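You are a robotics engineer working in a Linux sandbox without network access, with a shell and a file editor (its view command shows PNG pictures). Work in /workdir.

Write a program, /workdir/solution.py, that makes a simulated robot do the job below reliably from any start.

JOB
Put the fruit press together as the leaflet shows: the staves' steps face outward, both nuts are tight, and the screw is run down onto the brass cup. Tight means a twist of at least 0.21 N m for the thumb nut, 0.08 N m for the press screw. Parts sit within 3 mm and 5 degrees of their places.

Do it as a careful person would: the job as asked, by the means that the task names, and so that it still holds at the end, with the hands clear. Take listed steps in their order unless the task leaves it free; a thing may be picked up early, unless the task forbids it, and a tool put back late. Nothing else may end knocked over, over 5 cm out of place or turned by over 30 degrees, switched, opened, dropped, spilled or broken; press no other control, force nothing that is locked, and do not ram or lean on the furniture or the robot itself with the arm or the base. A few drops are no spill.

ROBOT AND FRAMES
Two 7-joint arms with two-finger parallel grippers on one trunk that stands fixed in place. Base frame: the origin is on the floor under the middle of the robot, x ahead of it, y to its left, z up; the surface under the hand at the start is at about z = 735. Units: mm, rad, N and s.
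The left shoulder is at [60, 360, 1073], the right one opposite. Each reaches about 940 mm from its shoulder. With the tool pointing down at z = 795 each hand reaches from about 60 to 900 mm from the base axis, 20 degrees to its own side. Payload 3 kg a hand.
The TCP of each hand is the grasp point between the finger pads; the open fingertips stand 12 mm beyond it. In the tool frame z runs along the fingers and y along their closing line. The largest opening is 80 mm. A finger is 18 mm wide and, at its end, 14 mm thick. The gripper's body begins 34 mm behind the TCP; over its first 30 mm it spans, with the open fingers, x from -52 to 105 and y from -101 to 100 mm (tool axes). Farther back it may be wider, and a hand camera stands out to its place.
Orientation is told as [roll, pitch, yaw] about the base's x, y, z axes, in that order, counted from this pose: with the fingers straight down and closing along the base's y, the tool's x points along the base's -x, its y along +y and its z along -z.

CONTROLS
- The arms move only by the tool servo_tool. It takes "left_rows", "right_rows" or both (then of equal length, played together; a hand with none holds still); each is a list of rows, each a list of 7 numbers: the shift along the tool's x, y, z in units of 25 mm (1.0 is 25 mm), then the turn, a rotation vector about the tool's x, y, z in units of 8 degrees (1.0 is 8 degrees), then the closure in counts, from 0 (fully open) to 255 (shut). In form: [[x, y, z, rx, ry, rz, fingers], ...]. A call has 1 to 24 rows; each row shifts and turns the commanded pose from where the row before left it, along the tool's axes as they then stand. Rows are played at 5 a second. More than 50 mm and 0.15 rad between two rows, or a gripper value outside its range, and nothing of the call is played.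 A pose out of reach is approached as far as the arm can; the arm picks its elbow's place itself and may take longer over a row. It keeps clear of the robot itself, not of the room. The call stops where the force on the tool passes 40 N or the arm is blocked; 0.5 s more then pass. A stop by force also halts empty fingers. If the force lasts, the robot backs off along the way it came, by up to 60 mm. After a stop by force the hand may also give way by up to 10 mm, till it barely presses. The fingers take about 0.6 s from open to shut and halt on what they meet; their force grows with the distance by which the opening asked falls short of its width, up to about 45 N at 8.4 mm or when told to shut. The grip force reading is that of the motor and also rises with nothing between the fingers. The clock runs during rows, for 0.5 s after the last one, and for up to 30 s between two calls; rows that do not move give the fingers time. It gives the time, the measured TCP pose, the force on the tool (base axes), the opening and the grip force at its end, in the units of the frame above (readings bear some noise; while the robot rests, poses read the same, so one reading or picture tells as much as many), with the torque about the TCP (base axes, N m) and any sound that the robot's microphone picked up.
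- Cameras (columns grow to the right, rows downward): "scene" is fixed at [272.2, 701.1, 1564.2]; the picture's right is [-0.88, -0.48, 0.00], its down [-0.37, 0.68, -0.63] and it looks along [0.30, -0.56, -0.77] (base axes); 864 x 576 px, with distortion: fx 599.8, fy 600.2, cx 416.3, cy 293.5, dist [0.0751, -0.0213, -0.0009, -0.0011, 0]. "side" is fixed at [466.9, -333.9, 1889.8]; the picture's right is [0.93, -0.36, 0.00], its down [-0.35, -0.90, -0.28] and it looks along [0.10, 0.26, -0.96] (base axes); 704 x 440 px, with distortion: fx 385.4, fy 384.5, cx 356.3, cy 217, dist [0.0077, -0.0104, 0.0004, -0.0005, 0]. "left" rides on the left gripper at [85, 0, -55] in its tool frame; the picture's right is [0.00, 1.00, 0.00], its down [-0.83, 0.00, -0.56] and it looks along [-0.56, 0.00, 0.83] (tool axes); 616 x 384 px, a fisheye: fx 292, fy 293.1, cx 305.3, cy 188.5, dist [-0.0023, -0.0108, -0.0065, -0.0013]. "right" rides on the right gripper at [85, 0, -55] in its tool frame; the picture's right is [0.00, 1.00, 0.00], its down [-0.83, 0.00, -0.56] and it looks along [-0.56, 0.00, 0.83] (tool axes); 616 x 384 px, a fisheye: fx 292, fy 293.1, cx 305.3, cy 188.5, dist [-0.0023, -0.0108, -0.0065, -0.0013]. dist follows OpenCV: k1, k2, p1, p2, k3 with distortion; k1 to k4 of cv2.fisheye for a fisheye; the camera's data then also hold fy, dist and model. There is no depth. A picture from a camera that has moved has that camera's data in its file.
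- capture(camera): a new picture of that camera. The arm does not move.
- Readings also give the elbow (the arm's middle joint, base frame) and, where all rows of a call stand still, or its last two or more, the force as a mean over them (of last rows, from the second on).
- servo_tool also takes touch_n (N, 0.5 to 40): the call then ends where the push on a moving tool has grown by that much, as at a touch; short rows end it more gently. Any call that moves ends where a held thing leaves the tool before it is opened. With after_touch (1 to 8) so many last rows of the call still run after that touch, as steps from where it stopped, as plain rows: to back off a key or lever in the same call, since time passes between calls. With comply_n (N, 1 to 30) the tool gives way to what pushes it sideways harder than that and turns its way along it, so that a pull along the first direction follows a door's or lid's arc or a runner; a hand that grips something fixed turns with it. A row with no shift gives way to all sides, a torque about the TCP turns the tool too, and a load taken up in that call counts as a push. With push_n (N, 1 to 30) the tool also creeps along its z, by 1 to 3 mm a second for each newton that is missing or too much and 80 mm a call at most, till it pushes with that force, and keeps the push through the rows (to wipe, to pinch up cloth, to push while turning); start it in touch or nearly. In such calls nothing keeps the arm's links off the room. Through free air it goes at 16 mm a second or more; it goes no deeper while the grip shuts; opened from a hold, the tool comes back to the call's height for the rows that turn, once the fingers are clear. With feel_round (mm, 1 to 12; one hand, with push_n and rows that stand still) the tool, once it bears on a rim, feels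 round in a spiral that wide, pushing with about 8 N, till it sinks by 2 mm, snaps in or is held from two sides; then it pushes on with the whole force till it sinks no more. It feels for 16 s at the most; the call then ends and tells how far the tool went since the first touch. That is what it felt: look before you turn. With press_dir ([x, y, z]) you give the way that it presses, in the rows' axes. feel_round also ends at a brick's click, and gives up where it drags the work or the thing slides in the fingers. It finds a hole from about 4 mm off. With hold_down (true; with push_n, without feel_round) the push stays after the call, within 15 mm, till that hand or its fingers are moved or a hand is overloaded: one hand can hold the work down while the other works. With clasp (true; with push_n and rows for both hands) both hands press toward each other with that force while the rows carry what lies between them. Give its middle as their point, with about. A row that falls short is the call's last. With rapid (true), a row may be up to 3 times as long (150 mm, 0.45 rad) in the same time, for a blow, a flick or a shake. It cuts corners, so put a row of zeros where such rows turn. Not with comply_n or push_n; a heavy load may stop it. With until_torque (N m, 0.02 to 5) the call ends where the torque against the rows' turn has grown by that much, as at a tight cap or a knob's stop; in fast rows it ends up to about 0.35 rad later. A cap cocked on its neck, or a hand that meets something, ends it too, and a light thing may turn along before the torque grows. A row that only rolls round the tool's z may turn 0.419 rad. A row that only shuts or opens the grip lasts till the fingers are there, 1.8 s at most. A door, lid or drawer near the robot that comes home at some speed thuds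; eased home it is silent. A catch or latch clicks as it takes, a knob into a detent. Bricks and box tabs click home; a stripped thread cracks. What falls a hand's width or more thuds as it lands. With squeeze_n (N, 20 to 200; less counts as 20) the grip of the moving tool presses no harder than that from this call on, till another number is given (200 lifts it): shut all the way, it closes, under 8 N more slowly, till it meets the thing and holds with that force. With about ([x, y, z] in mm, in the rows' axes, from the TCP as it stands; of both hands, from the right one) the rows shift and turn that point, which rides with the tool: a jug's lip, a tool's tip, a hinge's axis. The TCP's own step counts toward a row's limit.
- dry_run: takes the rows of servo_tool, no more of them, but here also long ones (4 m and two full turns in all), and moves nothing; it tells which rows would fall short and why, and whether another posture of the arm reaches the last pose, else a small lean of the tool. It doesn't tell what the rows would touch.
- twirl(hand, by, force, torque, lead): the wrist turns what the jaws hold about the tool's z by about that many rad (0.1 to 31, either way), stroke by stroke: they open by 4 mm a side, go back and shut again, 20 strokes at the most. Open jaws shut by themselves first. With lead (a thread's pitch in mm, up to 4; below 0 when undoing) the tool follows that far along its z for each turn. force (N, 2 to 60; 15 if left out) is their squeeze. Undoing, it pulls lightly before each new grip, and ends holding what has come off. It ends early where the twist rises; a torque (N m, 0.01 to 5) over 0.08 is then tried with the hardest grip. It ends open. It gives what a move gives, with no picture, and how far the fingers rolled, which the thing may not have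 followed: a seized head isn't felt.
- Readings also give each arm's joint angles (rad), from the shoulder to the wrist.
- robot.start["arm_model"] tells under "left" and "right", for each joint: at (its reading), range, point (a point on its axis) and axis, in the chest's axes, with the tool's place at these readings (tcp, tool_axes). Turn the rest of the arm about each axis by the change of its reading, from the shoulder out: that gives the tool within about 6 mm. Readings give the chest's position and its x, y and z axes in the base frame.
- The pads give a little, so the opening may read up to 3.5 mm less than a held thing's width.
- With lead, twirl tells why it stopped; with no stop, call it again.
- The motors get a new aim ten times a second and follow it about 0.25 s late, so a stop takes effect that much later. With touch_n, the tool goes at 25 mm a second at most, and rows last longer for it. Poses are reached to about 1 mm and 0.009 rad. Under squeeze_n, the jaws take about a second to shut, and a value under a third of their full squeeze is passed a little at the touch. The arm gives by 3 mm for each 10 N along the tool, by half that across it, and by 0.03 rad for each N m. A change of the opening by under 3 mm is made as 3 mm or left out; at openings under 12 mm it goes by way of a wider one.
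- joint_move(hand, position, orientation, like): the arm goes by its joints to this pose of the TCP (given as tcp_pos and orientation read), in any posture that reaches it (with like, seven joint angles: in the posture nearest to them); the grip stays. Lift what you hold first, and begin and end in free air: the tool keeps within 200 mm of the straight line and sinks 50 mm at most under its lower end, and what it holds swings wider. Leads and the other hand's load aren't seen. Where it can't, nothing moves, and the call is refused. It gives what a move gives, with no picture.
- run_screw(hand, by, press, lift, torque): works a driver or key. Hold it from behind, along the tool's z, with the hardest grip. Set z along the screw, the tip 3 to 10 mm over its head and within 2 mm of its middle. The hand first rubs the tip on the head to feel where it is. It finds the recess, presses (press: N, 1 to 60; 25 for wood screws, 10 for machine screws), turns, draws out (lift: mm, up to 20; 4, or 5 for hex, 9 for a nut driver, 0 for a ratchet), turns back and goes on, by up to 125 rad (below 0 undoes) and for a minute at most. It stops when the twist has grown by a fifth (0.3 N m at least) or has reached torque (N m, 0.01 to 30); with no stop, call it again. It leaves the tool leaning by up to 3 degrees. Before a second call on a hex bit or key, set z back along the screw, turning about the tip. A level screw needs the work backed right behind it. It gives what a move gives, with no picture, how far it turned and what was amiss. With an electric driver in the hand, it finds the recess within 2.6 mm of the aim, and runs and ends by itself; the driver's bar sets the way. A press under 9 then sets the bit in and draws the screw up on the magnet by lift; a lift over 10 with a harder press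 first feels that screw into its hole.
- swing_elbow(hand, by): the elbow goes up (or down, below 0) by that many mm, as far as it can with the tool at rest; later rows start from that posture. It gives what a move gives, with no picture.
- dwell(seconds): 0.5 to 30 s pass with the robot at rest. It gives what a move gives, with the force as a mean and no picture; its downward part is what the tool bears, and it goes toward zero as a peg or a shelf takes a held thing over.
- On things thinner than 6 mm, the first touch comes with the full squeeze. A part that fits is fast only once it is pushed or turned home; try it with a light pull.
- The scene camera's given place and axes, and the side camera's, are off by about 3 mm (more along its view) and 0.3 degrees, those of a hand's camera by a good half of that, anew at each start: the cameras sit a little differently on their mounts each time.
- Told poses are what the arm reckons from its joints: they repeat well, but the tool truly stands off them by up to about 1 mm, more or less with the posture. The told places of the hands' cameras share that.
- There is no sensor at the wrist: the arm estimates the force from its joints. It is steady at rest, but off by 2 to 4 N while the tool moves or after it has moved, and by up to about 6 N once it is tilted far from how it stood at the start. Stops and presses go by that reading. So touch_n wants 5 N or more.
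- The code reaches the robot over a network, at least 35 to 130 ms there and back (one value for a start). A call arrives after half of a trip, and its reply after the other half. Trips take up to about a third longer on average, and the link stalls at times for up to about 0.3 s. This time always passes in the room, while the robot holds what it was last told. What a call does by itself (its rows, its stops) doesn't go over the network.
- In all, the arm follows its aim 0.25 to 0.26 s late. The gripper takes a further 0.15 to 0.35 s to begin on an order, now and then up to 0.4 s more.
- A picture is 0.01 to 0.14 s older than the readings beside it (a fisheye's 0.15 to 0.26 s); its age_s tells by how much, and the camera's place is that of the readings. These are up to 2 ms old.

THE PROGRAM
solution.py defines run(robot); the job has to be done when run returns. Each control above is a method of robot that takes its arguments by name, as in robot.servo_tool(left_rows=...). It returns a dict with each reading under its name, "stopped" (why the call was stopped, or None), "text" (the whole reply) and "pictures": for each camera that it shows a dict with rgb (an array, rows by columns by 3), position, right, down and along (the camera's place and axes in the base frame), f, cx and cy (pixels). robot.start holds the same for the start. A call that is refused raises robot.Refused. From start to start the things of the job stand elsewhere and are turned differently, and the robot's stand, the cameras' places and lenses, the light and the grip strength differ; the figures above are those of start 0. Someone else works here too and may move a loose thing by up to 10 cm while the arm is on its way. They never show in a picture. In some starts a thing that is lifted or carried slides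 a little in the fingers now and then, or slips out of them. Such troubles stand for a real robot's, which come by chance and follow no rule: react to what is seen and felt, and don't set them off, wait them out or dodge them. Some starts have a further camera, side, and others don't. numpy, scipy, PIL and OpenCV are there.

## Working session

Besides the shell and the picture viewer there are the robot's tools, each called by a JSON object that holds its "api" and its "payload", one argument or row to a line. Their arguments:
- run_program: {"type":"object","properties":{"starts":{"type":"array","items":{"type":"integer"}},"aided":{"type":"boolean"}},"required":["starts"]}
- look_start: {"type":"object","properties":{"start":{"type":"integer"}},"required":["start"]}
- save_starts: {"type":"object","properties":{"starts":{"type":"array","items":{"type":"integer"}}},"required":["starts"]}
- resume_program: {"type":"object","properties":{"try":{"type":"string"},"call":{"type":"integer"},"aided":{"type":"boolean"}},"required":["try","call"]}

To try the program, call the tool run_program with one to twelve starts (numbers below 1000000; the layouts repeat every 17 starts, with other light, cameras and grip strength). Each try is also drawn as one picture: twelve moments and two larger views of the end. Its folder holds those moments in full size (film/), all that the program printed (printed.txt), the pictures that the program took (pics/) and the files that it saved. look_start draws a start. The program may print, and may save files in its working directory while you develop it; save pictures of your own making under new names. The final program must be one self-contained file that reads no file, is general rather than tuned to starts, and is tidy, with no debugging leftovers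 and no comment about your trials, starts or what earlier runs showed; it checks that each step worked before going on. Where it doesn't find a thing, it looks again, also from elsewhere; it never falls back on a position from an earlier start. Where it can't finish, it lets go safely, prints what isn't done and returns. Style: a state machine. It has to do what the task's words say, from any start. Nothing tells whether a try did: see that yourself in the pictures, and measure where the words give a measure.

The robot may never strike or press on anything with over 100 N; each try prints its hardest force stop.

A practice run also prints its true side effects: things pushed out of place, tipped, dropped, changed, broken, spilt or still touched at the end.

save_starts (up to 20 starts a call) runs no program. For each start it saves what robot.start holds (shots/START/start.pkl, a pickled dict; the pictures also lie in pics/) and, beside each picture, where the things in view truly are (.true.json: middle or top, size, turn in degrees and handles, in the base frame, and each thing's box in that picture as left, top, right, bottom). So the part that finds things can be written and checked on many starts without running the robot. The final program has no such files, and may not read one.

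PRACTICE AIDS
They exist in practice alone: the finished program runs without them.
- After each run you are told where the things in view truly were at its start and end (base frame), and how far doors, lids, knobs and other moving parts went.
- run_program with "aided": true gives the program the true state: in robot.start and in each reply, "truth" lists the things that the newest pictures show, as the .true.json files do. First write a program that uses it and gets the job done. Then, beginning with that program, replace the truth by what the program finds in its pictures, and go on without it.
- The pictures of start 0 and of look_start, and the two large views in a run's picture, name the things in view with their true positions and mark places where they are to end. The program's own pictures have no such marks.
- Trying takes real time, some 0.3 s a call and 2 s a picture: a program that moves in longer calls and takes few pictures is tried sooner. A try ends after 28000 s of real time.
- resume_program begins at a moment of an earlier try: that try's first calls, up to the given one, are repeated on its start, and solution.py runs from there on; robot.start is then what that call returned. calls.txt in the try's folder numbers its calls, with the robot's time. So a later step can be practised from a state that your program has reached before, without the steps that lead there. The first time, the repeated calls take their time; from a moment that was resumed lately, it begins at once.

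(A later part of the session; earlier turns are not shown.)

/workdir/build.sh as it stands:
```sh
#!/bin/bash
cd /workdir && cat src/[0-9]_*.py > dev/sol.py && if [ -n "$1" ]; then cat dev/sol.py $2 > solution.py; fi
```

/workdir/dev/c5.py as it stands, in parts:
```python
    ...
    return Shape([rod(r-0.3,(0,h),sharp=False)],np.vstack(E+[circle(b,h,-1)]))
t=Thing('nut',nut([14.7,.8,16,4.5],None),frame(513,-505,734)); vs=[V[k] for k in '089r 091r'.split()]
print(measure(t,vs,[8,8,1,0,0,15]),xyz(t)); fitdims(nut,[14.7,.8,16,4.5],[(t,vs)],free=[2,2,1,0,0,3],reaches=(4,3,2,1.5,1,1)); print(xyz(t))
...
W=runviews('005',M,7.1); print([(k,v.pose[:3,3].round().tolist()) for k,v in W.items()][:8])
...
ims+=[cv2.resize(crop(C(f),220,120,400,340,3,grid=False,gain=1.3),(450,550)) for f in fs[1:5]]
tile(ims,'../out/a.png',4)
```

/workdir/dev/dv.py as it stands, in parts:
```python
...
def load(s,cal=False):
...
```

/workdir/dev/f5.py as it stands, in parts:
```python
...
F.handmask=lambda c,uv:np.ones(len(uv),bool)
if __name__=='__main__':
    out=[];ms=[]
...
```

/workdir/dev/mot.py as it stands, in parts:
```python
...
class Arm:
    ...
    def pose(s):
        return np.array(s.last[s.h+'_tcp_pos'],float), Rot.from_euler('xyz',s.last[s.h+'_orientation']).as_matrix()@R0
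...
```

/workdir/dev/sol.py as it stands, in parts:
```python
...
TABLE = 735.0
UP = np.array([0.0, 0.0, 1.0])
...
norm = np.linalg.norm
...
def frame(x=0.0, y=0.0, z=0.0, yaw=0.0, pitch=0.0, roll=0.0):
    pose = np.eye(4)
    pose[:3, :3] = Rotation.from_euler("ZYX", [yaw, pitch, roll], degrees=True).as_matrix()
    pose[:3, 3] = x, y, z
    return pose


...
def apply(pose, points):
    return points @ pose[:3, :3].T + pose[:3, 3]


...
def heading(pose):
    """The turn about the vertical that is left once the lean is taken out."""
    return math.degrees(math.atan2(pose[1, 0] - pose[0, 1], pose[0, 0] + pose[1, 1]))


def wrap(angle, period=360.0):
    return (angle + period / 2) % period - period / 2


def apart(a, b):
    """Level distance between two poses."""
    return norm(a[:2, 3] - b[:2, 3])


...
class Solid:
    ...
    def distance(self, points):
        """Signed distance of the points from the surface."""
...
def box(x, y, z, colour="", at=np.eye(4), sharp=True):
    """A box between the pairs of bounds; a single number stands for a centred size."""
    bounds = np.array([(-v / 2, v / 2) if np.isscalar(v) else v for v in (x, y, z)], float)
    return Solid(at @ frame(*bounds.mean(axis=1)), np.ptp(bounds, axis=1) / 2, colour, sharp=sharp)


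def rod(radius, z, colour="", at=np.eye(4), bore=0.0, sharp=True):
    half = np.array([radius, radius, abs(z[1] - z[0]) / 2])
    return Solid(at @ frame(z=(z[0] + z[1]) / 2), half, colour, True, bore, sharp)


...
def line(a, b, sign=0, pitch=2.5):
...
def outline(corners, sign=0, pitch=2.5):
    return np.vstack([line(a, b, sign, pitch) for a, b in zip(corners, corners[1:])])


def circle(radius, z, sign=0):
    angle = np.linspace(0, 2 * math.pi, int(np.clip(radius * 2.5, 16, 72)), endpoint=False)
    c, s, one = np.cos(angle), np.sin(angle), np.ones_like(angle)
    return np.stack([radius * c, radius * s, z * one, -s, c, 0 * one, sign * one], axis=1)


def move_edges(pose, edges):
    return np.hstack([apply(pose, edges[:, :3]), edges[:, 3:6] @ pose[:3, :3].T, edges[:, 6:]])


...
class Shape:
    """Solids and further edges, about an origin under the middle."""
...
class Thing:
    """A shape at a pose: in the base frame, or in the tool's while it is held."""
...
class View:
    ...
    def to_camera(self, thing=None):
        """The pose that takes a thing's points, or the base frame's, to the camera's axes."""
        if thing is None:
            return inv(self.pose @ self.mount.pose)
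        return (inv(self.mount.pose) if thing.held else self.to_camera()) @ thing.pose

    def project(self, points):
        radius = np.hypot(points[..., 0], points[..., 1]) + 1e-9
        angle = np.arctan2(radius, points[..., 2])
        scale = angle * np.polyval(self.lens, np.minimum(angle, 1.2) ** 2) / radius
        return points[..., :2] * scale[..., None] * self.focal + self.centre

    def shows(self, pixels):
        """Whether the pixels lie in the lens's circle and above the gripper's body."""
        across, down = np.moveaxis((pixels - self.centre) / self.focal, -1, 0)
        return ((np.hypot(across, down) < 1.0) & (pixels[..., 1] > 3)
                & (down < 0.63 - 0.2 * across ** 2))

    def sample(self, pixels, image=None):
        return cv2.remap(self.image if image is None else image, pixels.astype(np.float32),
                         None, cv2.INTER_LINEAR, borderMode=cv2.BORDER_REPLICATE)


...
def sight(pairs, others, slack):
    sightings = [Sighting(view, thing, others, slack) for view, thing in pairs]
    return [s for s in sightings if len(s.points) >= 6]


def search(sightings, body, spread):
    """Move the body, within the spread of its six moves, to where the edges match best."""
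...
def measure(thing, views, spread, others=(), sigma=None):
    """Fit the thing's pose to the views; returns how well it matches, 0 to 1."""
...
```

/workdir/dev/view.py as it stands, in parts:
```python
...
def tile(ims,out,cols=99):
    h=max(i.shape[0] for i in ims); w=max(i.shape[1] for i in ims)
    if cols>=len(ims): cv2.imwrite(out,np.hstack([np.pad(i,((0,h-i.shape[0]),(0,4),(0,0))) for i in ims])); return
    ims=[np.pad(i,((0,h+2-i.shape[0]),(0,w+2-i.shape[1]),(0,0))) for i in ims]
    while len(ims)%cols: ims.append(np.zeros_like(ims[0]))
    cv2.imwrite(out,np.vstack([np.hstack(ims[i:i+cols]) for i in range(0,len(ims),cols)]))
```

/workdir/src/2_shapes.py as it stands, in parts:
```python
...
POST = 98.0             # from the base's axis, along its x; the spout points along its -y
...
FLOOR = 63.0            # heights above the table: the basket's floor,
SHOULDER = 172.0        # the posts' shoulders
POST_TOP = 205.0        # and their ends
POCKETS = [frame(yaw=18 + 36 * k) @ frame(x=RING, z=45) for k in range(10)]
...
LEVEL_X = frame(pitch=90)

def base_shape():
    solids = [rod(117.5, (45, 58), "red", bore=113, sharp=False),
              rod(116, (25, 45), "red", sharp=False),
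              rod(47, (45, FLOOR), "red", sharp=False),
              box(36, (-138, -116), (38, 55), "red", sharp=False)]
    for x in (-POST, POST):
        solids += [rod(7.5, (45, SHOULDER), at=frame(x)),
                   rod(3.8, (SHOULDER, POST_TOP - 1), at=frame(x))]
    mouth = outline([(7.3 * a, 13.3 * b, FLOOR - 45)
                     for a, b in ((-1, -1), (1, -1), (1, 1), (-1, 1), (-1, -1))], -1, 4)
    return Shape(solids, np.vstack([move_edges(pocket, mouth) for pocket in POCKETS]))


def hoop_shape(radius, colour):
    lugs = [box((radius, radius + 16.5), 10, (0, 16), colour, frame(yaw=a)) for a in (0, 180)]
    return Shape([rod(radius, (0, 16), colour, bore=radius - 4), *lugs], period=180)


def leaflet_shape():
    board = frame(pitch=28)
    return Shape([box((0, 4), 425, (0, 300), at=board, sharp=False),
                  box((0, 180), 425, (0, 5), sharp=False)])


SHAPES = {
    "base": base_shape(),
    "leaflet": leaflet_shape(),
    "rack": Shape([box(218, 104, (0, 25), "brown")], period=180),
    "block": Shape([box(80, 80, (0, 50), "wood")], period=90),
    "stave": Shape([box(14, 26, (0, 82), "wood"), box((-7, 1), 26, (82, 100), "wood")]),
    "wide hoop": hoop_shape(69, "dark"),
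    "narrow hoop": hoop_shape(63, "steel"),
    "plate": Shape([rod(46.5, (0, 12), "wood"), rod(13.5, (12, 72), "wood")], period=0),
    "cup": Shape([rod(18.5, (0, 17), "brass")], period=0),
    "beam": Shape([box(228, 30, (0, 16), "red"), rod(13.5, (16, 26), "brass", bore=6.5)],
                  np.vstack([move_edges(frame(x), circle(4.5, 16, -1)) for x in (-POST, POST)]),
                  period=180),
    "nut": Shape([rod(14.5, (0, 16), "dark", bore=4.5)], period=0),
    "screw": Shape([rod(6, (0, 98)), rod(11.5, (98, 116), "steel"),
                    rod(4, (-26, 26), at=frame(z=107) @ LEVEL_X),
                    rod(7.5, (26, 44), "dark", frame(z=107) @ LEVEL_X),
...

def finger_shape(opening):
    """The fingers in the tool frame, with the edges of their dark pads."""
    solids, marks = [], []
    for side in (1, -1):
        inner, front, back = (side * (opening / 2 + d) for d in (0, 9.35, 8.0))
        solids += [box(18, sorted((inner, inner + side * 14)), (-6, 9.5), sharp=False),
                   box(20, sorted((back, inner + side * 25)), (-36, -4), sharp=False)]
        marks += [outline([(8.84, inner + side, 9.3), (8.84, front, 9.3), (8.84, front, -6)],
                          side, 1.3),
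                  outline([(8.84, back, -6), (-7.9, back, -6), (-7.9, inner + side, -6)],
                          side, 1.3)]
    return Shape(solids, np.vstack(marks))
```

View /workdir/out/a.png

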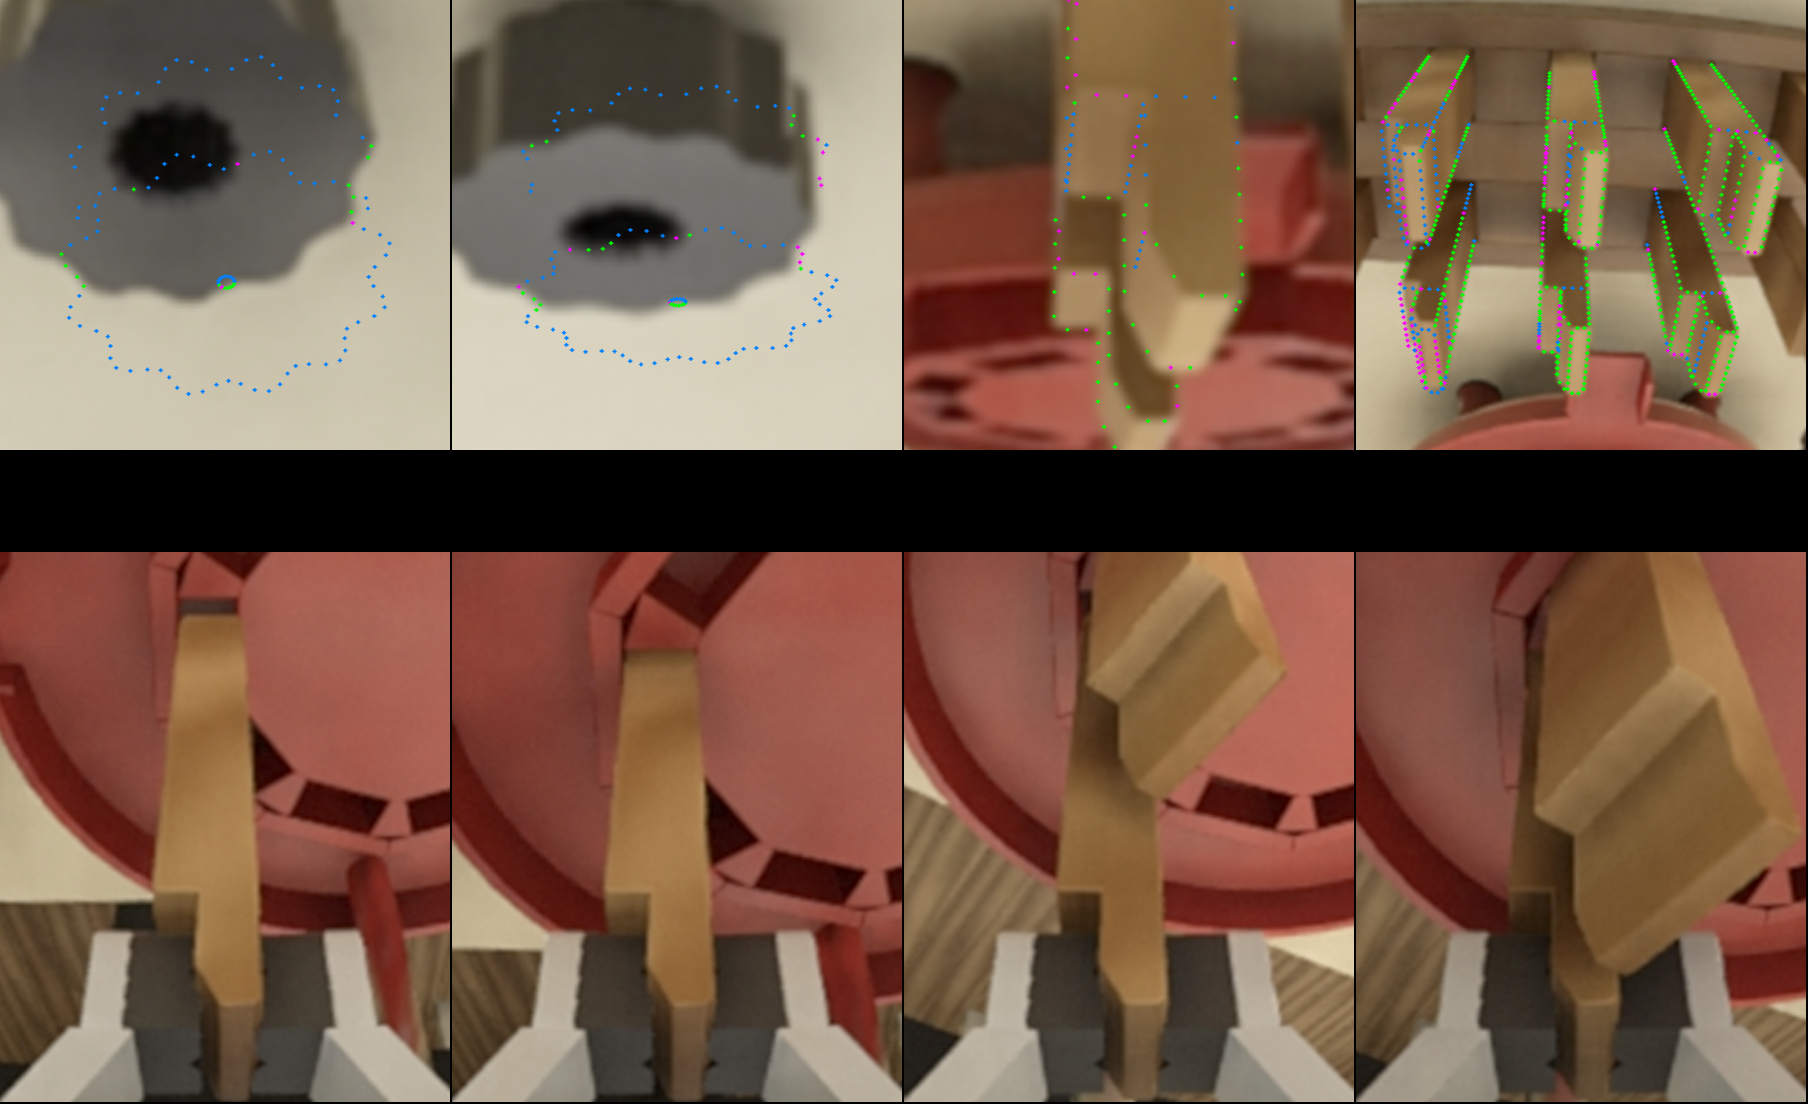

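```bash
cd /workdir/dev && sed -i 's/frame(513,-505,734)/frame(491,-506,734)/; /^def stave/,$d' c5.py && python3 c5.py && cat > l1.py <<'E'
from dv import *
def rect(v,T,xs,ys,s=1.0):
    A,B=np.meshgrid(np.arange(xs[0],xs[1],1/s),np.arange(ys[1],ys[0],-1/s)); P=apply(T,np.stack([0*A,-A,B],-1))
    px=v.project(apply(v.to_camera(),P)); im=(v.sample(px)*v.shows(px)[...,None]).astype(np.uint8)[:,:,::-1].copy()
    for a in range(-200,201,50):
        cv2.putText(im,str(a),(int((a-xs[0])*s)-10,12),0,.4,(0,255,0))
        for b in range(0,351,50): cv2.circle(im,(int((a-xs[0])*s),int((ys[1]-b)*s)),1,(0,255,0),-1)
    return im
if __name__=='__main__':
    V,M,T=load(32,True)
    # fit the board by photo-consistency
    from scipy.optimize import minimize
    vs=[V[i] for i in (1,6,0,7,8,13)]
    A,B=np.meshgrid(np.arange(-180,180,3.),np.arange(10,200,3.)); Q=np.stack([0*A,A,B],-1)
    def cost(p,bl):
        P=apply(frame(p[0],-45,735,p[1],p[2]),Q); I=[];W=[]
        for v in vs:
            px=v.project(apply(v.to_camera(),P)); g=np.log(v.sample(px)[...,1]+5); g=cv2.GaussianBlur(g,(0,0),bl)-cv2.GaussianBlur(g,(0,0),bl*4); I.append(g); W.append(v.shows(px)&(px[...,1]<250))
        I=np.array(I);W=np.array(W); m=(I*W).sum(0)/np.maximum(W.sum(0),1)
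        return (np.minimum(np.abs(I-m),.15)*W).sum()/(np.minimum(np.abs(I),.15)*W).sum()
    p=[668,0,28]
    for bl in(4,2,1): r=minimize(cost,p,args=(bl,),method='Nelder-Mead',options=dict(initial_simplex=np.array(p)+np.vstack([[0,0,0],np.diag([10,3,3])]))); p=r.x; print(p,r.fun)
    L=frame(p[0],-45,735,p[1],p[2])
    tile([rect(v,L,(-260,260),(-30,400),1.2) for v in vs[:3]]+[np.clip(vs[k].image[:,:,::-1],0,255).astype(np.uint8) for k in(2,3,0)],'../out/a.png',3)
E
python3 l1.py
```

```text
0.3235820205966627 [ 491.68 -506.39  733.22    4.25]
dims [15.6   0.58 12.55  5.04] sd [0.06 0.07 0.18 0.12] match 0.71
[ 493.28 -506.06  735.63    6.  ]
[671.52   0.01  29.97] 0.1456368787816403
[671.91   0.03  29.82] 0.1618185406414078
[671.91   0.03  29.82] 0.23947617245842512
```

View /workdir/out/a.png

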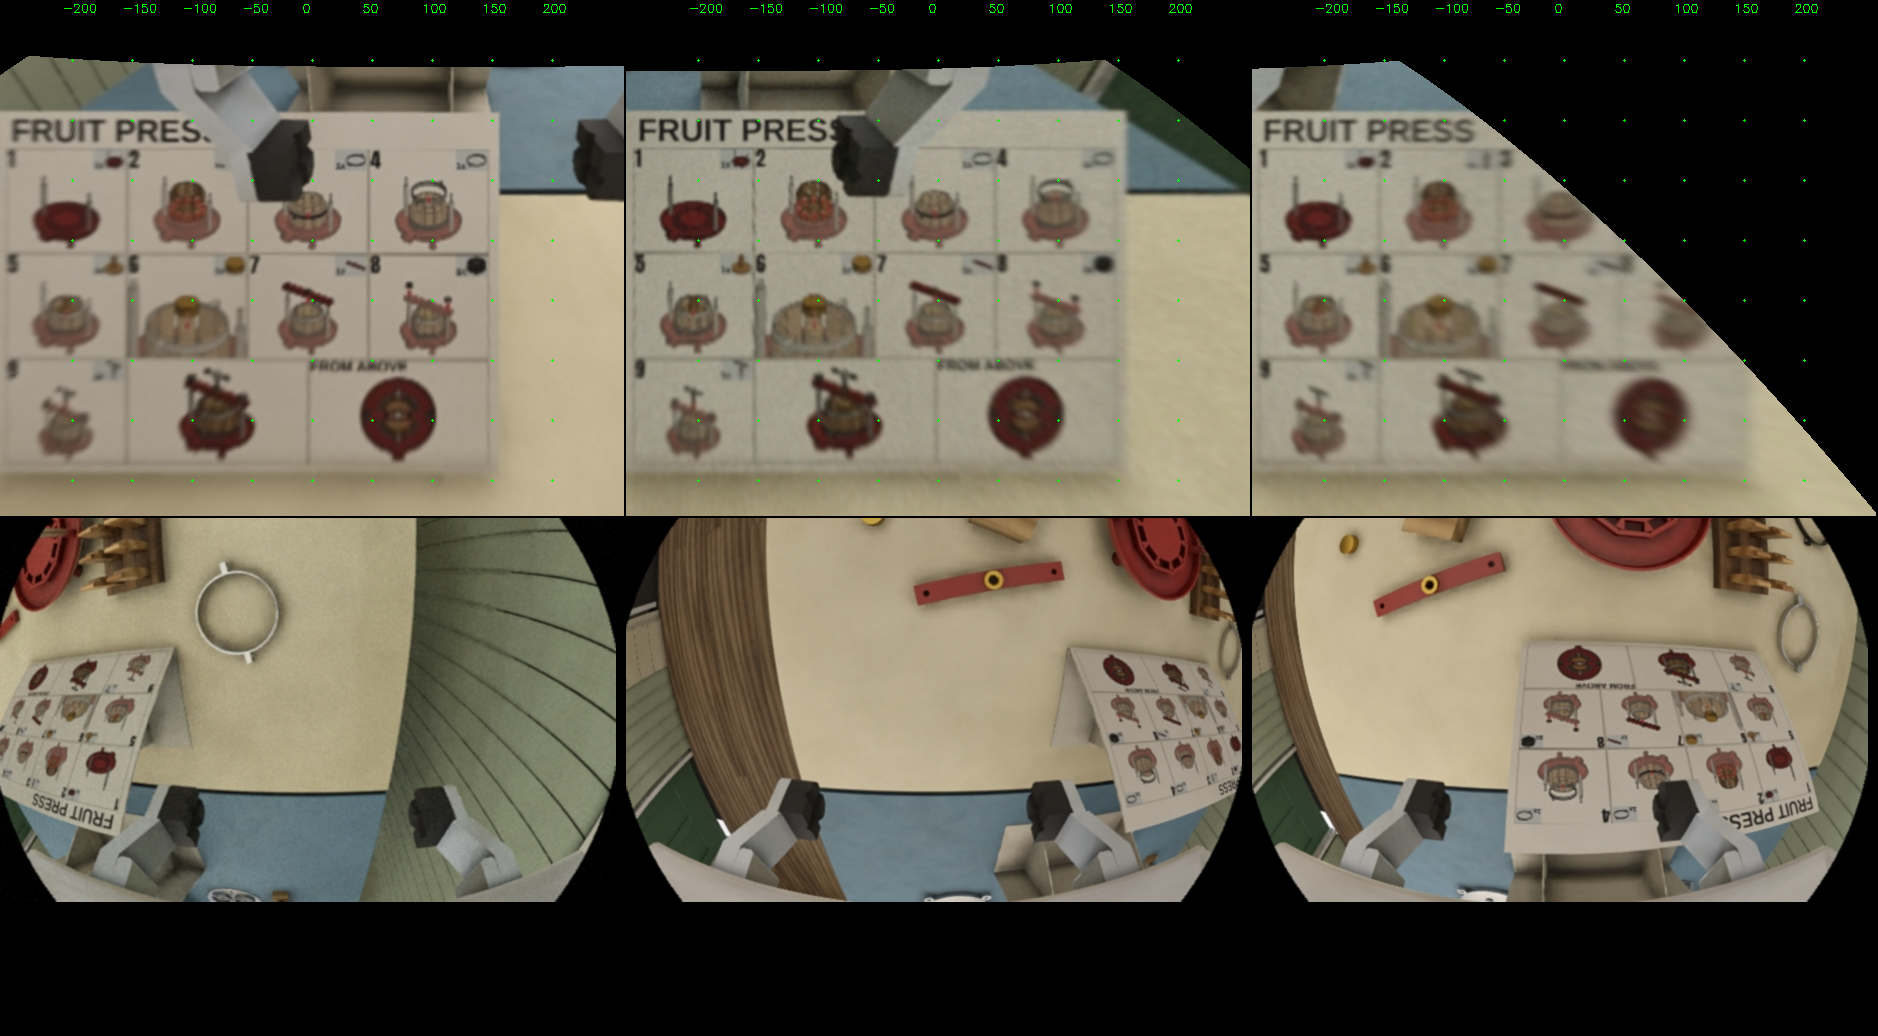

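```bash
cd /workdir && python3 - <<'E'
s=open('src/2_shapes.py').read()
i=s.index('def base_shape'); j=s.index('def finger_shape')
s=s[:i]+'''def base_shape():
    solids = [rod(117.5, (45, 58), "red", bore=113, sharp=False),
              rod(116, (25, 45), "red", sharp=False),
              rod(47, (45, FLOOR), "red", sharp=False),
              box(36, (-138, -116), (38, 55), "red", sharp=False)]
    for x in (-POST, POST):
        solids += [rod(7.5, (45, SHOULDER), at=frame(x), sharp=False),
                   rod(4, (SHOULDER, POST_TOP), at=frame(x), sharp=False)]
    mouth = outline([(7.3 * a, 13.3 * b, FLOOR - 45)
                     for a, b in ((-1, -1), (1, -1), (1, 1), (-1, 1), (-1, -1))], -1, 4)
    return Shape(solids, np.vstack([move_edges(pocket, mouth) for pocket in POCKETS]))


def leaflet_shape():
    board = frame(pitch=30)
    drawings = [rod(radius, (-0.5, 0), "print", board @ frame(0, y, z) @ LEVEL_X, sharp=False)
                for y, z, radius in ((-125, 52, 31), (26, 50, 27), (151, 215, 20))]
    return Shape([box((0, 5), 420, (8, 307), at=board),
                  box((0, 165), 420, (0, 5), sharp=False),
                  box((50, 130), 280, (0, 85), sharp=False), *drawings])


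def stave_shape():
    """The step faces +x; the tongue is chamfered on that side."""
    profile = [(-7, 82), (-7, 100), (-2, 100), (1, 94), (1, 82)]
    marks = [outline([(x, y, z) for x, z in profile]) for y in (-12.9, 12.9)]
    marks += [line((x, -13, z), (x, 13, z)) for x, z in profile[1:]]
    return Shape([box(13.8, 25.8, (0, 82), "wood"),
                  box((-7, 1), 25.8, (82, 94), "wood", sharp=False),
                  box((-7, -2), 25.8, (94, 100), "wood", sharp=False)], np.vstack(marks))


def hoop_shape(radius, colour):
    lugs = [box((radius, radius + 16), 9.8, (0, 16), colour, frame(yaw=a)) for a in (0, 180)]
    return Shape([rod(radius, (0, 16), colour, bore=radius - 3), *lugs], period=180)


def beam_shape():
    holes = [move_edges(frame(x), circle(4.4, 17, -1)) for x in (-POST, POST)]
    return Shape([box(228, 29.8, (0, 17), "red"), rod(13.5, (17, 25.5), "brass", bore=7.7)],
                 np.vstack(holes), period=180)


def nut_shape():
    angle = np.radians(np.arange(0, 360, 5))
    rim = (15.6 + 0.6 * np.cos(12 * angle))[:, None] * np.c_[np.cos(angle), np.sin(angle)]
    along = np.roll(rim, -1, axis=0) - np.roll(rim, 1, axis=0)
    along /= norm(along, axis=1)[:, None]
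    rims = [np.c_[rim, np.full(len(rim), z), along, np.zeros((len(rim), 2))] for z in (0.5, 14)]
    return Shape([rod(15.3, (0, 14), "dark", sharp=False)],
                 np.vstack([*rims, circle(5, 14, -1)]), period=30)


def screw_shape():
    bar = frame(z=107) @ LEVEL_X
    return Shape([rod(5.6, (0, 97)), rod(11.8, (97, 116), "steel"), rod(4.7, (-26, 26), at=bar),
                  rod(7.7, (26, 45), "dark", bar), rod(7.7, (-45, -26), "dark", bar)], period=180)


SHAPES = {
    "base": base_shape(),
    "leaflet": leaflet_shape(),
    "rack": Shape([box(208, 103, (0, 25), "brown")], period=180),
    "block": Shape([box(85, 85, (0, 50), "wood")], period=90),
    "stave": stave_shape(),
    "wide hoop": hoop_shape(68.8, "dark"),
    "narrow hoop": hoop_shape(62.8, "steel"),
    "plate": Shape([rod(46.3, (0, 11), "wood"), rod(13.6, (11, 72), "wood")], period=0),
    "cup": Shape([rod(17.8, (0, 17), "brass")], period=0),
    "beam": beam_shape(),
    "nut": nut_shape(),
    "screw": screw_shape(),
}


'''+s[j:]
open('src/2_shapes.py','w').write(s)
E
./build.sh; cd dev; cat > k1.py <<'E'
from dv import *
import collections
def tones(rgb):
    l=np.log(rgb+4); return np.stack([l[...,0]-l[...,1],l[...,1]-l[...,2],l[...,1]],-1)
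def tablecol(v):
    X,Y=np.meshgrid(np.arange(350,1000,8.),np.arange(-600,600,8.)); P=np.stack([X,Y,0*X+735],-1)
    px=v.project(apply(v.to_camera(),P)); t=tones(v.sample(px))[v.shows(px)]
    t=t[t[:,2]>np.percentile(t[:,2],40)]; m=np.median(t,0)
    for _ in range(8):
        w=np.exp(-(((t-m)/[.03,.04,.15])**2).sum(1)); m=w@t/w.sum()
    return m
S=collections.defaultdict(list); TC=[]
for s in range(17,34):
    V,M,T=load(s,True); N={t.name:t for t in T}
    st=[t for t in T if t.name=='stave']; rk=frame(*np.mean([t.pose[:2,3] for t in st],0),735,heading(st[0].pose))
    A=np.radians(np.arange(0,360,30)); ring=lambda r,z:np.c_[r*np.cos(A),r*np.sin(A),0*A+z]
    pts={'tray':apply(N['base'].pose,ring(35,63)),'tray2':apply(N['base'].pose,ring(85,45)),'beam':apply(N['beam'].pose,np.c_[np.r_[-80:-20:10,30:90:10],0*A,0*A+17]),'bush':apply(N['beam'].pose,ring(10.5,25)),
     'cup':apply(N['cup'].pose,ring(10,17)),'plate':apply(N['plate'].pose,ring(35,11)),'wide':apply(N['wide hoop'].pose,ring(67.3,10)),'narrow':apply(N['narrow hoop'].pose,ring(61.3,10)),'narrowtop':apply(N['narrow hoop'].pose,ring(61.3,16)),
     'table':apply(N['wide hoop'].pose,ring(40,0)),'near':apply(N['cup'].pose,ring(27,0)),'rack':apply(rk,np.c_[np.linspace(-95,95,12),0*A,0*A+25]),'stave':np.array([apply(t.pose,np.array([-4.5,0,100])) for t in st])}
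    for v in V[:8]:
        m=tablecol(v); TC.append(m); eye=(v.pose@v.mount.pose)[:3,3]
        for k,P in pts.items():
            px=v.project(apply(v.to_camera(),P))[None]; ok=v.shows(px)[0]&(px[0,:,1]<250)&(norm(P[:,:2]-eye[:2],axis=1)<260)
            S[k]+=list((tones(v.sample(px))[0]-m)[ok])
print(np.percentile(TC,[0,10,50,90,100],0).T)
for k in S: print(k.ljust(10),len(S[k]),*np.percentile(S[k],[3,20,50,80,97],0).T)
E
python3 k1.py
```

```text
[[-0.03  0.01  0.04  0.07  0.13]
 [ 0.09  0.11  0.15  0.2   0.24]
 [ 4.99  5.13  5.25  5.37  5.44]]
tray       453 [0.29 0.43 0.52 0.64 0.77] [-0.09 -0.07 -0.05 -0.04 -0.  ] [-0.98 -0.84 -0.68 -0.57 -0.4 ]
tray2      442 [0.29 0.39 0.48 0.59 0.79] [-0.09 -0.07 -0.06 -0.03  0.08] [-1.25 -0.96 -0.78 -0.63 -0.45]
beam       250 [0.33 0.43 0.51 0.59 0.7 ] [-0.08 -0.07 -0.05 -0.04 -0.02] [-1.03 -0.8  -0.69 -0.58 -0.45]
bush       239 [-0.02  0.04  0.08  0.11  0.14] [0.02 0.24 0.44 0.49 0.55] [-0.14 -0.07  0.    0.09  0.16]
cup        329 [-0.    0.03  0.07  0.11  0.17] [0.05 0.22 0.55 0.64 0.72] [-0.6  -0.05  0.06  0.12  0.21]
plate      501 [0.09 0.12 0.14 0.17 0.21] [0.13 0.16 0.18 0.2  0.24] [-0.41 -0.3  -0.22 -0.15 -0.09]
wide       477 [-0.03 -0.    0.02  0.04  0.07] [-0.06  0.01  0.05  0.09  0.14] [-1.51 -1.22 -0.94 -0.74 -0.54]
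narrow     246 [-0.04 -0.02 -0.01  0.    0.02] [-0.13 -0.1  -0.06 -0.01  0.05] [-0.61 -0.42 -0.23  0.    0.17]
narrowtop  246 [-0.04 -0.03 -0.02 -0.01  0.  ] [-0.14 -0.1  -0.08 -0.05 -0.01] [-0.4  -0.21 -0.06  0.06  0.19]
table      505 [-0.01 -0.    0.    0.01  0.01] [-0.02 -0.    0.01  0.02  0.03] [-0.13 -0.08 -0.05 -0.01  0.02]
near       352 [-0.    0.    0.01  0.02  0.04] [-0.01  0.01  0.02  0.04  0.08] [-0.21 -0.13 -0.08 -0.03  0.03]
rack       452 [0.13 0.17 0.19 0.22 0.29] [0.07 0.11 0.15 0.24 0.4 ] [-1.02 -0.87 -0.74 -0.58 -0.37]
stave      358 [0.08 0.11 0.14 0.19 0.23] [0.11 0.15 0.17 0.21 0.26] [-0.49 -0.37 -0.24 -0.14 -0.06]
```

```bash
cd /workdir && cat > src/4_survey.py <<'E'
# ---------------------------------------------------------------- finding things

# Mean and spread of log(red / green), log(green / blue) and log(green), less the table's.
COLOURS = {
    "table": ((0.0, 0.0, -0.03), (0.035, 0.06, 0.25)),
    "red": ((0.53, -0.05, -0.75), (0.2, 0.1, 0.5)),
    "print": ((0.6, 0.0, -1.4), (0.35, 0.3, 0.55)),
    "brass": ((0.08, 0.52, 0.03), (0.09, 0.28, 0.3)),
    "wood": ((0.14, 0.19, -0.22), (0.07, 0.09, 0.25)),
    "brown": ((0.19, 0.19, -0.8), (0.08, 0.16, 0.33)),
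    "dark": ((0.0, 0.0, -1.15), (0.09, 0.18, 0.6)),
    "steel": ((-0.02, -0.12, -0.15), (0.045, 0.07, 0.5)),
}


class Chart:
    """Maps of the materials at given heights above the table, fused from several views."""
    CELL = 2.5

    def __init__(self, views, xs=(230, 1120), ys=(-720, 720)):
        grid = np.meshgrid(np.arange(*xs, self.CELL), np.arange(*ys, self.CELL), indexing="ij")
        self.ground = np.stack([*grid, np.full_like(grid[0], TABLE)], axis=-1)
        self.views = views
        self.tones = [self.tones_of(view) for view in views]
        self.levels = {}

    def tones_of(self, view):
        """The picture's tones less the table's, and where it is not taken up by the hand."""
        red, green, blue = np.moveaxis(np.log(view.image + 4), -1, 0)
        tones = np.dstack([red - green, green - blue, green])
        hand = np.zeros(green.shape, np.uint8)
        for solid in view.fingers.shape.solids:
            corners = apply(solid.pose, solid.half * list(itertools.product((-1, 1), repeat=3)))
            hull = view.project(apply(view.to_camera(view.fingers), corners)).astype(np.int32)
            cv2.fillConvexPoly(hand, cv2.convexHull(hull), 1)
        free = view.shows(np.moveaxis(np.indices(green.shape)[::-1], 0, -1))
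        free = (free & (cv2.dilate(hand, np.ones((11, 11), np.uint8)) == 0)).astype(np.float32)
        x, y = np.mgrid[330:1000:8, -620:620:8]
        pixels = view.project(apply(view.to_camera(), np.dstack([x, y, 0 * x + TABLE])))
        seen = view.sample(pixels, tones)[view.sample(pixels, free) > 0.9]
        seen = seen[seen[:, 2] >= np.percentile(seen[:, 2], 40)] if len(seen) else np.zeros((1, 3))
        table = np.median(seen, axis=0)
        for _ in range(8):
            weight = np.exp(-(((seen - table) / (0.03, 0.04, 0.15)) ** 2).sum(axis=1)) + 1e-9
            table = weight @ seen / weight.sum()
        return np.dstack([tones - table, free]).astype(np.float32)

    def layer(self, colour, height):
        """How much each cell at that height looks like the material."""
        if height not in self.levels:
            level = []
            for view, tones in zip(self.views, self.tones):
                points = apply(view.to_camera(), self.ground + height * UP).astype(np.float32)
                drop = (view.pose @ view.mount.pose)[2, 3] - TABLE - height
                seen = view.sample(view.project(points), tones)
                steep = max(drop, 0) / norm(points, axis=-1)
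                level.append((seen[..., :3].astype(np.float16),
                              (seen[..., 3] * steep ** 8).astype(np.float32)))
            self.levels = {height: level}
        mean, spread = np.array(COLOURS[colour], np.float32)
        alike = sum(weight * np.exp(-(((seen - mean) / spread) ** 2).sum(axis=-1) / 2)
                    for seen, weight in self.levels[height])
        return alike / (sum(weight for _, weight in self.levels[height]) + 1e-3)

    def templates(self, shape):
        """For each material and height, the shape's top faces against their surroundings."""
        reach = max(norm(s.pose[:2, 3]) + norm(s.half) for s in shape.solids if s.colour) + 14
        axis = np.arange(-int(reach / self.CELL), int(reach / self.CELL) + 1) * self.CELL
        x, y = np.meshgrid(axis, axis, indexing="ij")
        faces = []
        for solid in shape.solids:
            if solid.colour:
                top = solid.pose[2, 3] + (solid.half[2] if solid.pose[2, 2] > 0.99 else 0)
                gap = solid.distance(np.dstack([x, y, 0 * x + top - 0.01]))
                if solid.colour == "print":
                    gap = np.hypot((x - solid.pose[0, 3]) * 2, y - solid.pose[1, 3]) - solid.half[0]
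                faces.append((solid.colour, round(top), gap))
        templates = {}
        for colour, top in sorted({face[:2] for face in faces}, key=lambda face: face[::-1]):
            own = np.min([g for c, t, g in faces if (c, t) == (colour, top)], axis=0)
            alike = np.min([g for c, t, g in faces if c == colour], axis=0)
            higher = np.min([g for c, t, g in faces if t > top] + [0 * x + 9], axis=0)
            inside = np.clip(1 - own / 1.2, 0, 1) * (higher > 0.5)
            around = (own < 12) & (alike > 4)
            templates[colour, top] = inside / inside.sum() - around / max(around.sum(), 1)
        return templates

    def find(self, shape, taken=(), count=1, turns=None):
        """The best (score, pose) pairs for the shape standing on the table, clear of the taken."""
        templates = self.templates(shape)
        layers = [self.layer(*key) for key in templates]
        size = len(next(iter(templates.values())))
        if turns is None:
            turns = np.arange(0, shape.period, 330 / size) if shape.period > 30 else [0]
        best = np.full(self.ground.shape[:2], -1.0, np.float32)
        best_turn = np.zeros_like(best)
        for turn in turns:
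            spin = cv2.getRotationMatrix2D(((size - 1) / 2,) * 2, turn, 1)
            score = sum(cv2.filter2D(layer, -1, cv2.warpAffine(template, spin, (size, size)),
                                     borderType=cv2.BORDER_CONSTANT)
                        for layer, template in zip(layers, templates.values())) / len(layers)
            best_turn[score > best] = turn
            best = np.maximum(best, score)
        for thing in taken:
            for solid in thing.solids():
                level = self.ground + (solid.pose[2, 3] - TABLE) * UP
                best[solid.distance(level) < 10] = -1
        found = []
        for _ in range(count):
            cell = np.unravel_index(np.argmax(best), best.shape)
            found.append((float(best[cell]), frame(*self.ground[cell], best_turn[cell])))
            best[norm(self.ground - self.ground[cell], axis=-1) < 26] = -1
        return found


E
./build.sh; cd dev; cat > d1.py <<'E'
from dv import *
import sys
out={}
for s in range(17,34):
    V,M,T=load(s); V=V[:8]; t0=time.time()
    for h in M: search(sight([(v,v.fingers) for v in V if v.h==h],[],8),M[h],[6,6,7,0,0,0])
    ch=Chart(V); N={t.name:t for t in T}; W=[]; txt=[]
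    for n in ['base','leaflet','rack','screw','block','beam','wide hoop','narrow hoop','plate','cup','nut']:
        k=2 if n=='nut' else 1
        f=ch.find(SHAPES[n],[w for w in W if not(n=='block' and w.name=='screw')],k+1,np.arange(-60,61,2) if n=='leaflet' else None)
        for sc,p in f[:k]:
            t=Thing(n,SHAPES[n],p); q=measure(t,V,[5,5,0,0,0,5*(t.shape.period>0)],W); W.append(t)
            e=''
            if n in N: e=' e%.0f,%.0f'%(apart(t.pose,N[n].pose),wrap(heading(t.pose)-heading(N[n].pose),t.shape.period) if t.shape.period else 0)
            txt.append('%s %.0f/%.0f q%.0f%s'%(n[:4],sc*100,f[k][0]*100,q*100,e))
    print(s,'|'.join(txt),'%.0fs'%(time.time()-t0)); out[s]=[(t.name,t.pose) for t in W]
pickle.dump(out,open('found.pkl','wb'))
E
python3 d1.py
```

```text
17 base 61/44 q73 e1,-0|leaf 41/33 q42|rack 49/42 q22|scre 51/23 q52|bloc 59/37 q62|beam 58/25 q69 e0,0|wide 35/12 q68 e2,0|narr 45/14 q62 e2,-0|plat 72/42 q65 e0,0|cup 64/7 q74 e1,0|nut 49/30 q52|nut 48/30 q55 27s
18 base 52/37 q89 e1,-1|leaf 37/30 q47|rack 39/33 q66|scre 50/20 q62|bloc 44/35 q17|beam 43/18 q79 e2,-0|wide 32/11 q65 e1,0|narr 37/11 q61 e0,-0|plat 43/38 q14 e183,0|cup 27/10 q75 e3,0|nut 44/33 q61|nut 42/33 q56 26s
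19 base 50/38 q84 e1,-0|leaf 40/30 q36|rack 48/40 q67|scre 49/19 q52|bloc 48/38 q69|beam 34/14 q72 e1,0|wide 32/12 q62 e0,-1|narr 33/11 q64 e1,0|plat 76/43 q67 e2,0|cup 23/7 q78 e1,0|nut 36/33 q52|nut 36/33 q52 25s
20 base 58/43 q85 e2,0|leaf 39/31 q44|rack 42/41 q15|scre 53/24 q52|bloc 50/33 q75|beam 63/24 q76 e1,-0|wide 40/11 q66 e2,0|narr 48/13 q58 e1,1|plat 73/35 q68 e0,0|cup 60/7 q77 e1,0|nut 51/30 q51|nut 46/30 q58 25s
21 base 55/41 q79 e2,-0|leaf 39/26 q38|rack 42/41 q10|scre 51/22 q53|bloc 47/36 q70|beam 52/24 q69 e0,0|wide 36/11 q64 e1,0|narr 42/10 q65 e0,1|plat 72/37 q64 e0,0|cup 48/11 q74 e1,0|nut 46/24 q55|nut 44/24 q56 25s
22 base 54/38 q85 e1,0|leaf 32/27 q40|rack 52/49 q46|scre 40/20 q57|bloc 52/46 q77|beam 53/19 q77 e2,0|wide 36/12 q70 e1,-0|narr 51/14 q60 e1,-0|plat 74/46 q73 e1,0|cup 42/6 q82 e1,0|nut 46/37 q49|nut 41/37 q61 25s
23 base 57/42 q62 e1,-0|leaf 36/30 q45|rack 38/31 q53|scre 50/22 q48|bloc 53/37 q53|beam 54/21 q57 e1,-0|wide 34/10 q63 e2,-1|narr 47/12 q57 e2,-0|plat 77/45 q58 e2,0|cup 46/7 q58 e2,0|nut 39/30 q51|nut 39/30 q47 25s
24 base 43/31 q77 e1,-1|leaf 41/29 q42|rack 46/43 q65|scre 51/21 q52|bloc 44/41 q75|beam 39/16 q73 e0,-0|wide 38/13 q69 e1,0|narr 38/9 q59 e0,0|plat 74/42 q69 e1,0|cup 27/6 q74 e1,0|nut 40/31 q51|nut 39/31 q53 26s
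25 base 52/35 q64 e2,-0|leaf 35/32 q30|rack 35/30 q51|scre 49/24 q53|bloc 43/37 q67|beam 48/19 q66 e3,1|wide 33/11 q57 e1,0|narr 51/13 q48 e1,-0|plat 76/36 q61 e3,0|cup 27/7 q73 e3,0|nut 45/29 q49|nut 43/29 q51 26s
26 base 54/39 q72 e1,0|leaf 39/35 q30|rack 46/42 q12|scre 54/26 q55|bloc 54/38 q67|beam 52/27 q71 e2,0|wide 38/10 q65 e1,0|narr 50/16 q61 e1,0|plat 67/34 q66 e1,0|cup 64/7 q72 e2,0|nut 54/27 q59|nut 51/27 q61 26s
27 base 54/39 q79 e0,-0|leaf 37/29 q40|rack 37/36 q35|scre 52/21 q60|bloc 49/36 q71|beam 47/19 q75 e2,-0|wide 41/11 q70 e1,-1|narr 45/16 q58 e0,1|plat 70/37 q76 e1,0|cup 47/7 q79 e1,0|nut 48/31 q61|nut 47/31 q64 24s
28 base 59/40 q61 e0,0|leaf 35/31 q31|rack 46/43 q68|scre 51/28 q47|bloc 55/40 q48|beam 61/22 q56 e1,-0|wide 37/10 q63 e1,-0|narr 55/18 q56 e1,-0|plat 69/43 q53 e2,0|cup 54/6 q57 e1,0|nut 50/27 q52|nut 49/27 q52 25s
29 base 59/44 q69 e2,0|leaf 38/31 q42|rack 44/43 q26|scre 55/23 q49|bloc 54/42 q59|beam 39/22 q68 e2,0|wide 40/11 q68 e1,0|narr 42/15 q62 e2,-0|plat 75/43 q63 e1,0|cup 54/6 q74 e2,0|nut 49/31 q52|nut 47/31 q52 25s
30 base 58/42 q83 e2,-0|leaf 38/32 q46|rack 48/33 q73|scre 52/20 q62|bloc 47/41 q72|beam 49/22 q71 e2,-0|wide 36/11 q59 e2,-1|narr 41/14 q67 e2,-0|plat 76/45 q74 e1,0|cup 53/5 q74 e2,0|nut 41/29 q56|nut 40/29 q53 26s
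31 base 62/45 q79 e1,0|leaf 39/27 q44|rack 46/42 q22|scre 56/22 q55|bloc 49/32 q65|beam 60/27 q69 e1,-0|wide 38/12 q64 e0,0|narr 41/14 q56 e1,0|plat 75/41 q62 e0,0|cup 62/5 q79 e0,0|nut 49/32 q51|nut 44/32 q51 27s
32 base 51/36 q84 e1,0|leaf 37/21 q53|rack 41/30 q76|scre 51/27 q52|bloc 54/36 q63|beam 50/23 q73 e1,0|wide 38/13 q72 e1,-0|narr 58/15 q59 e1,-0|plat 54/36 q59 e2,0|cup 54/6 q77 e1,0|nut 52/31 q55|nut 49/31 q58 28s
33 base 60/45 q75 e1,-0|leaf 41/31 q36|rack 48/44 q39|scre 53/22 q56|bloc 46/33 q60|beam 61/23 q64 e0,0|wide 36/13 q61 e1,-0|narr 52/14 q59 e0,0|plat 69/40 q65 e1,0|cup 58/6 q70 e1,0|nut 44/31 q50|nut 39/31 q56 29s
```

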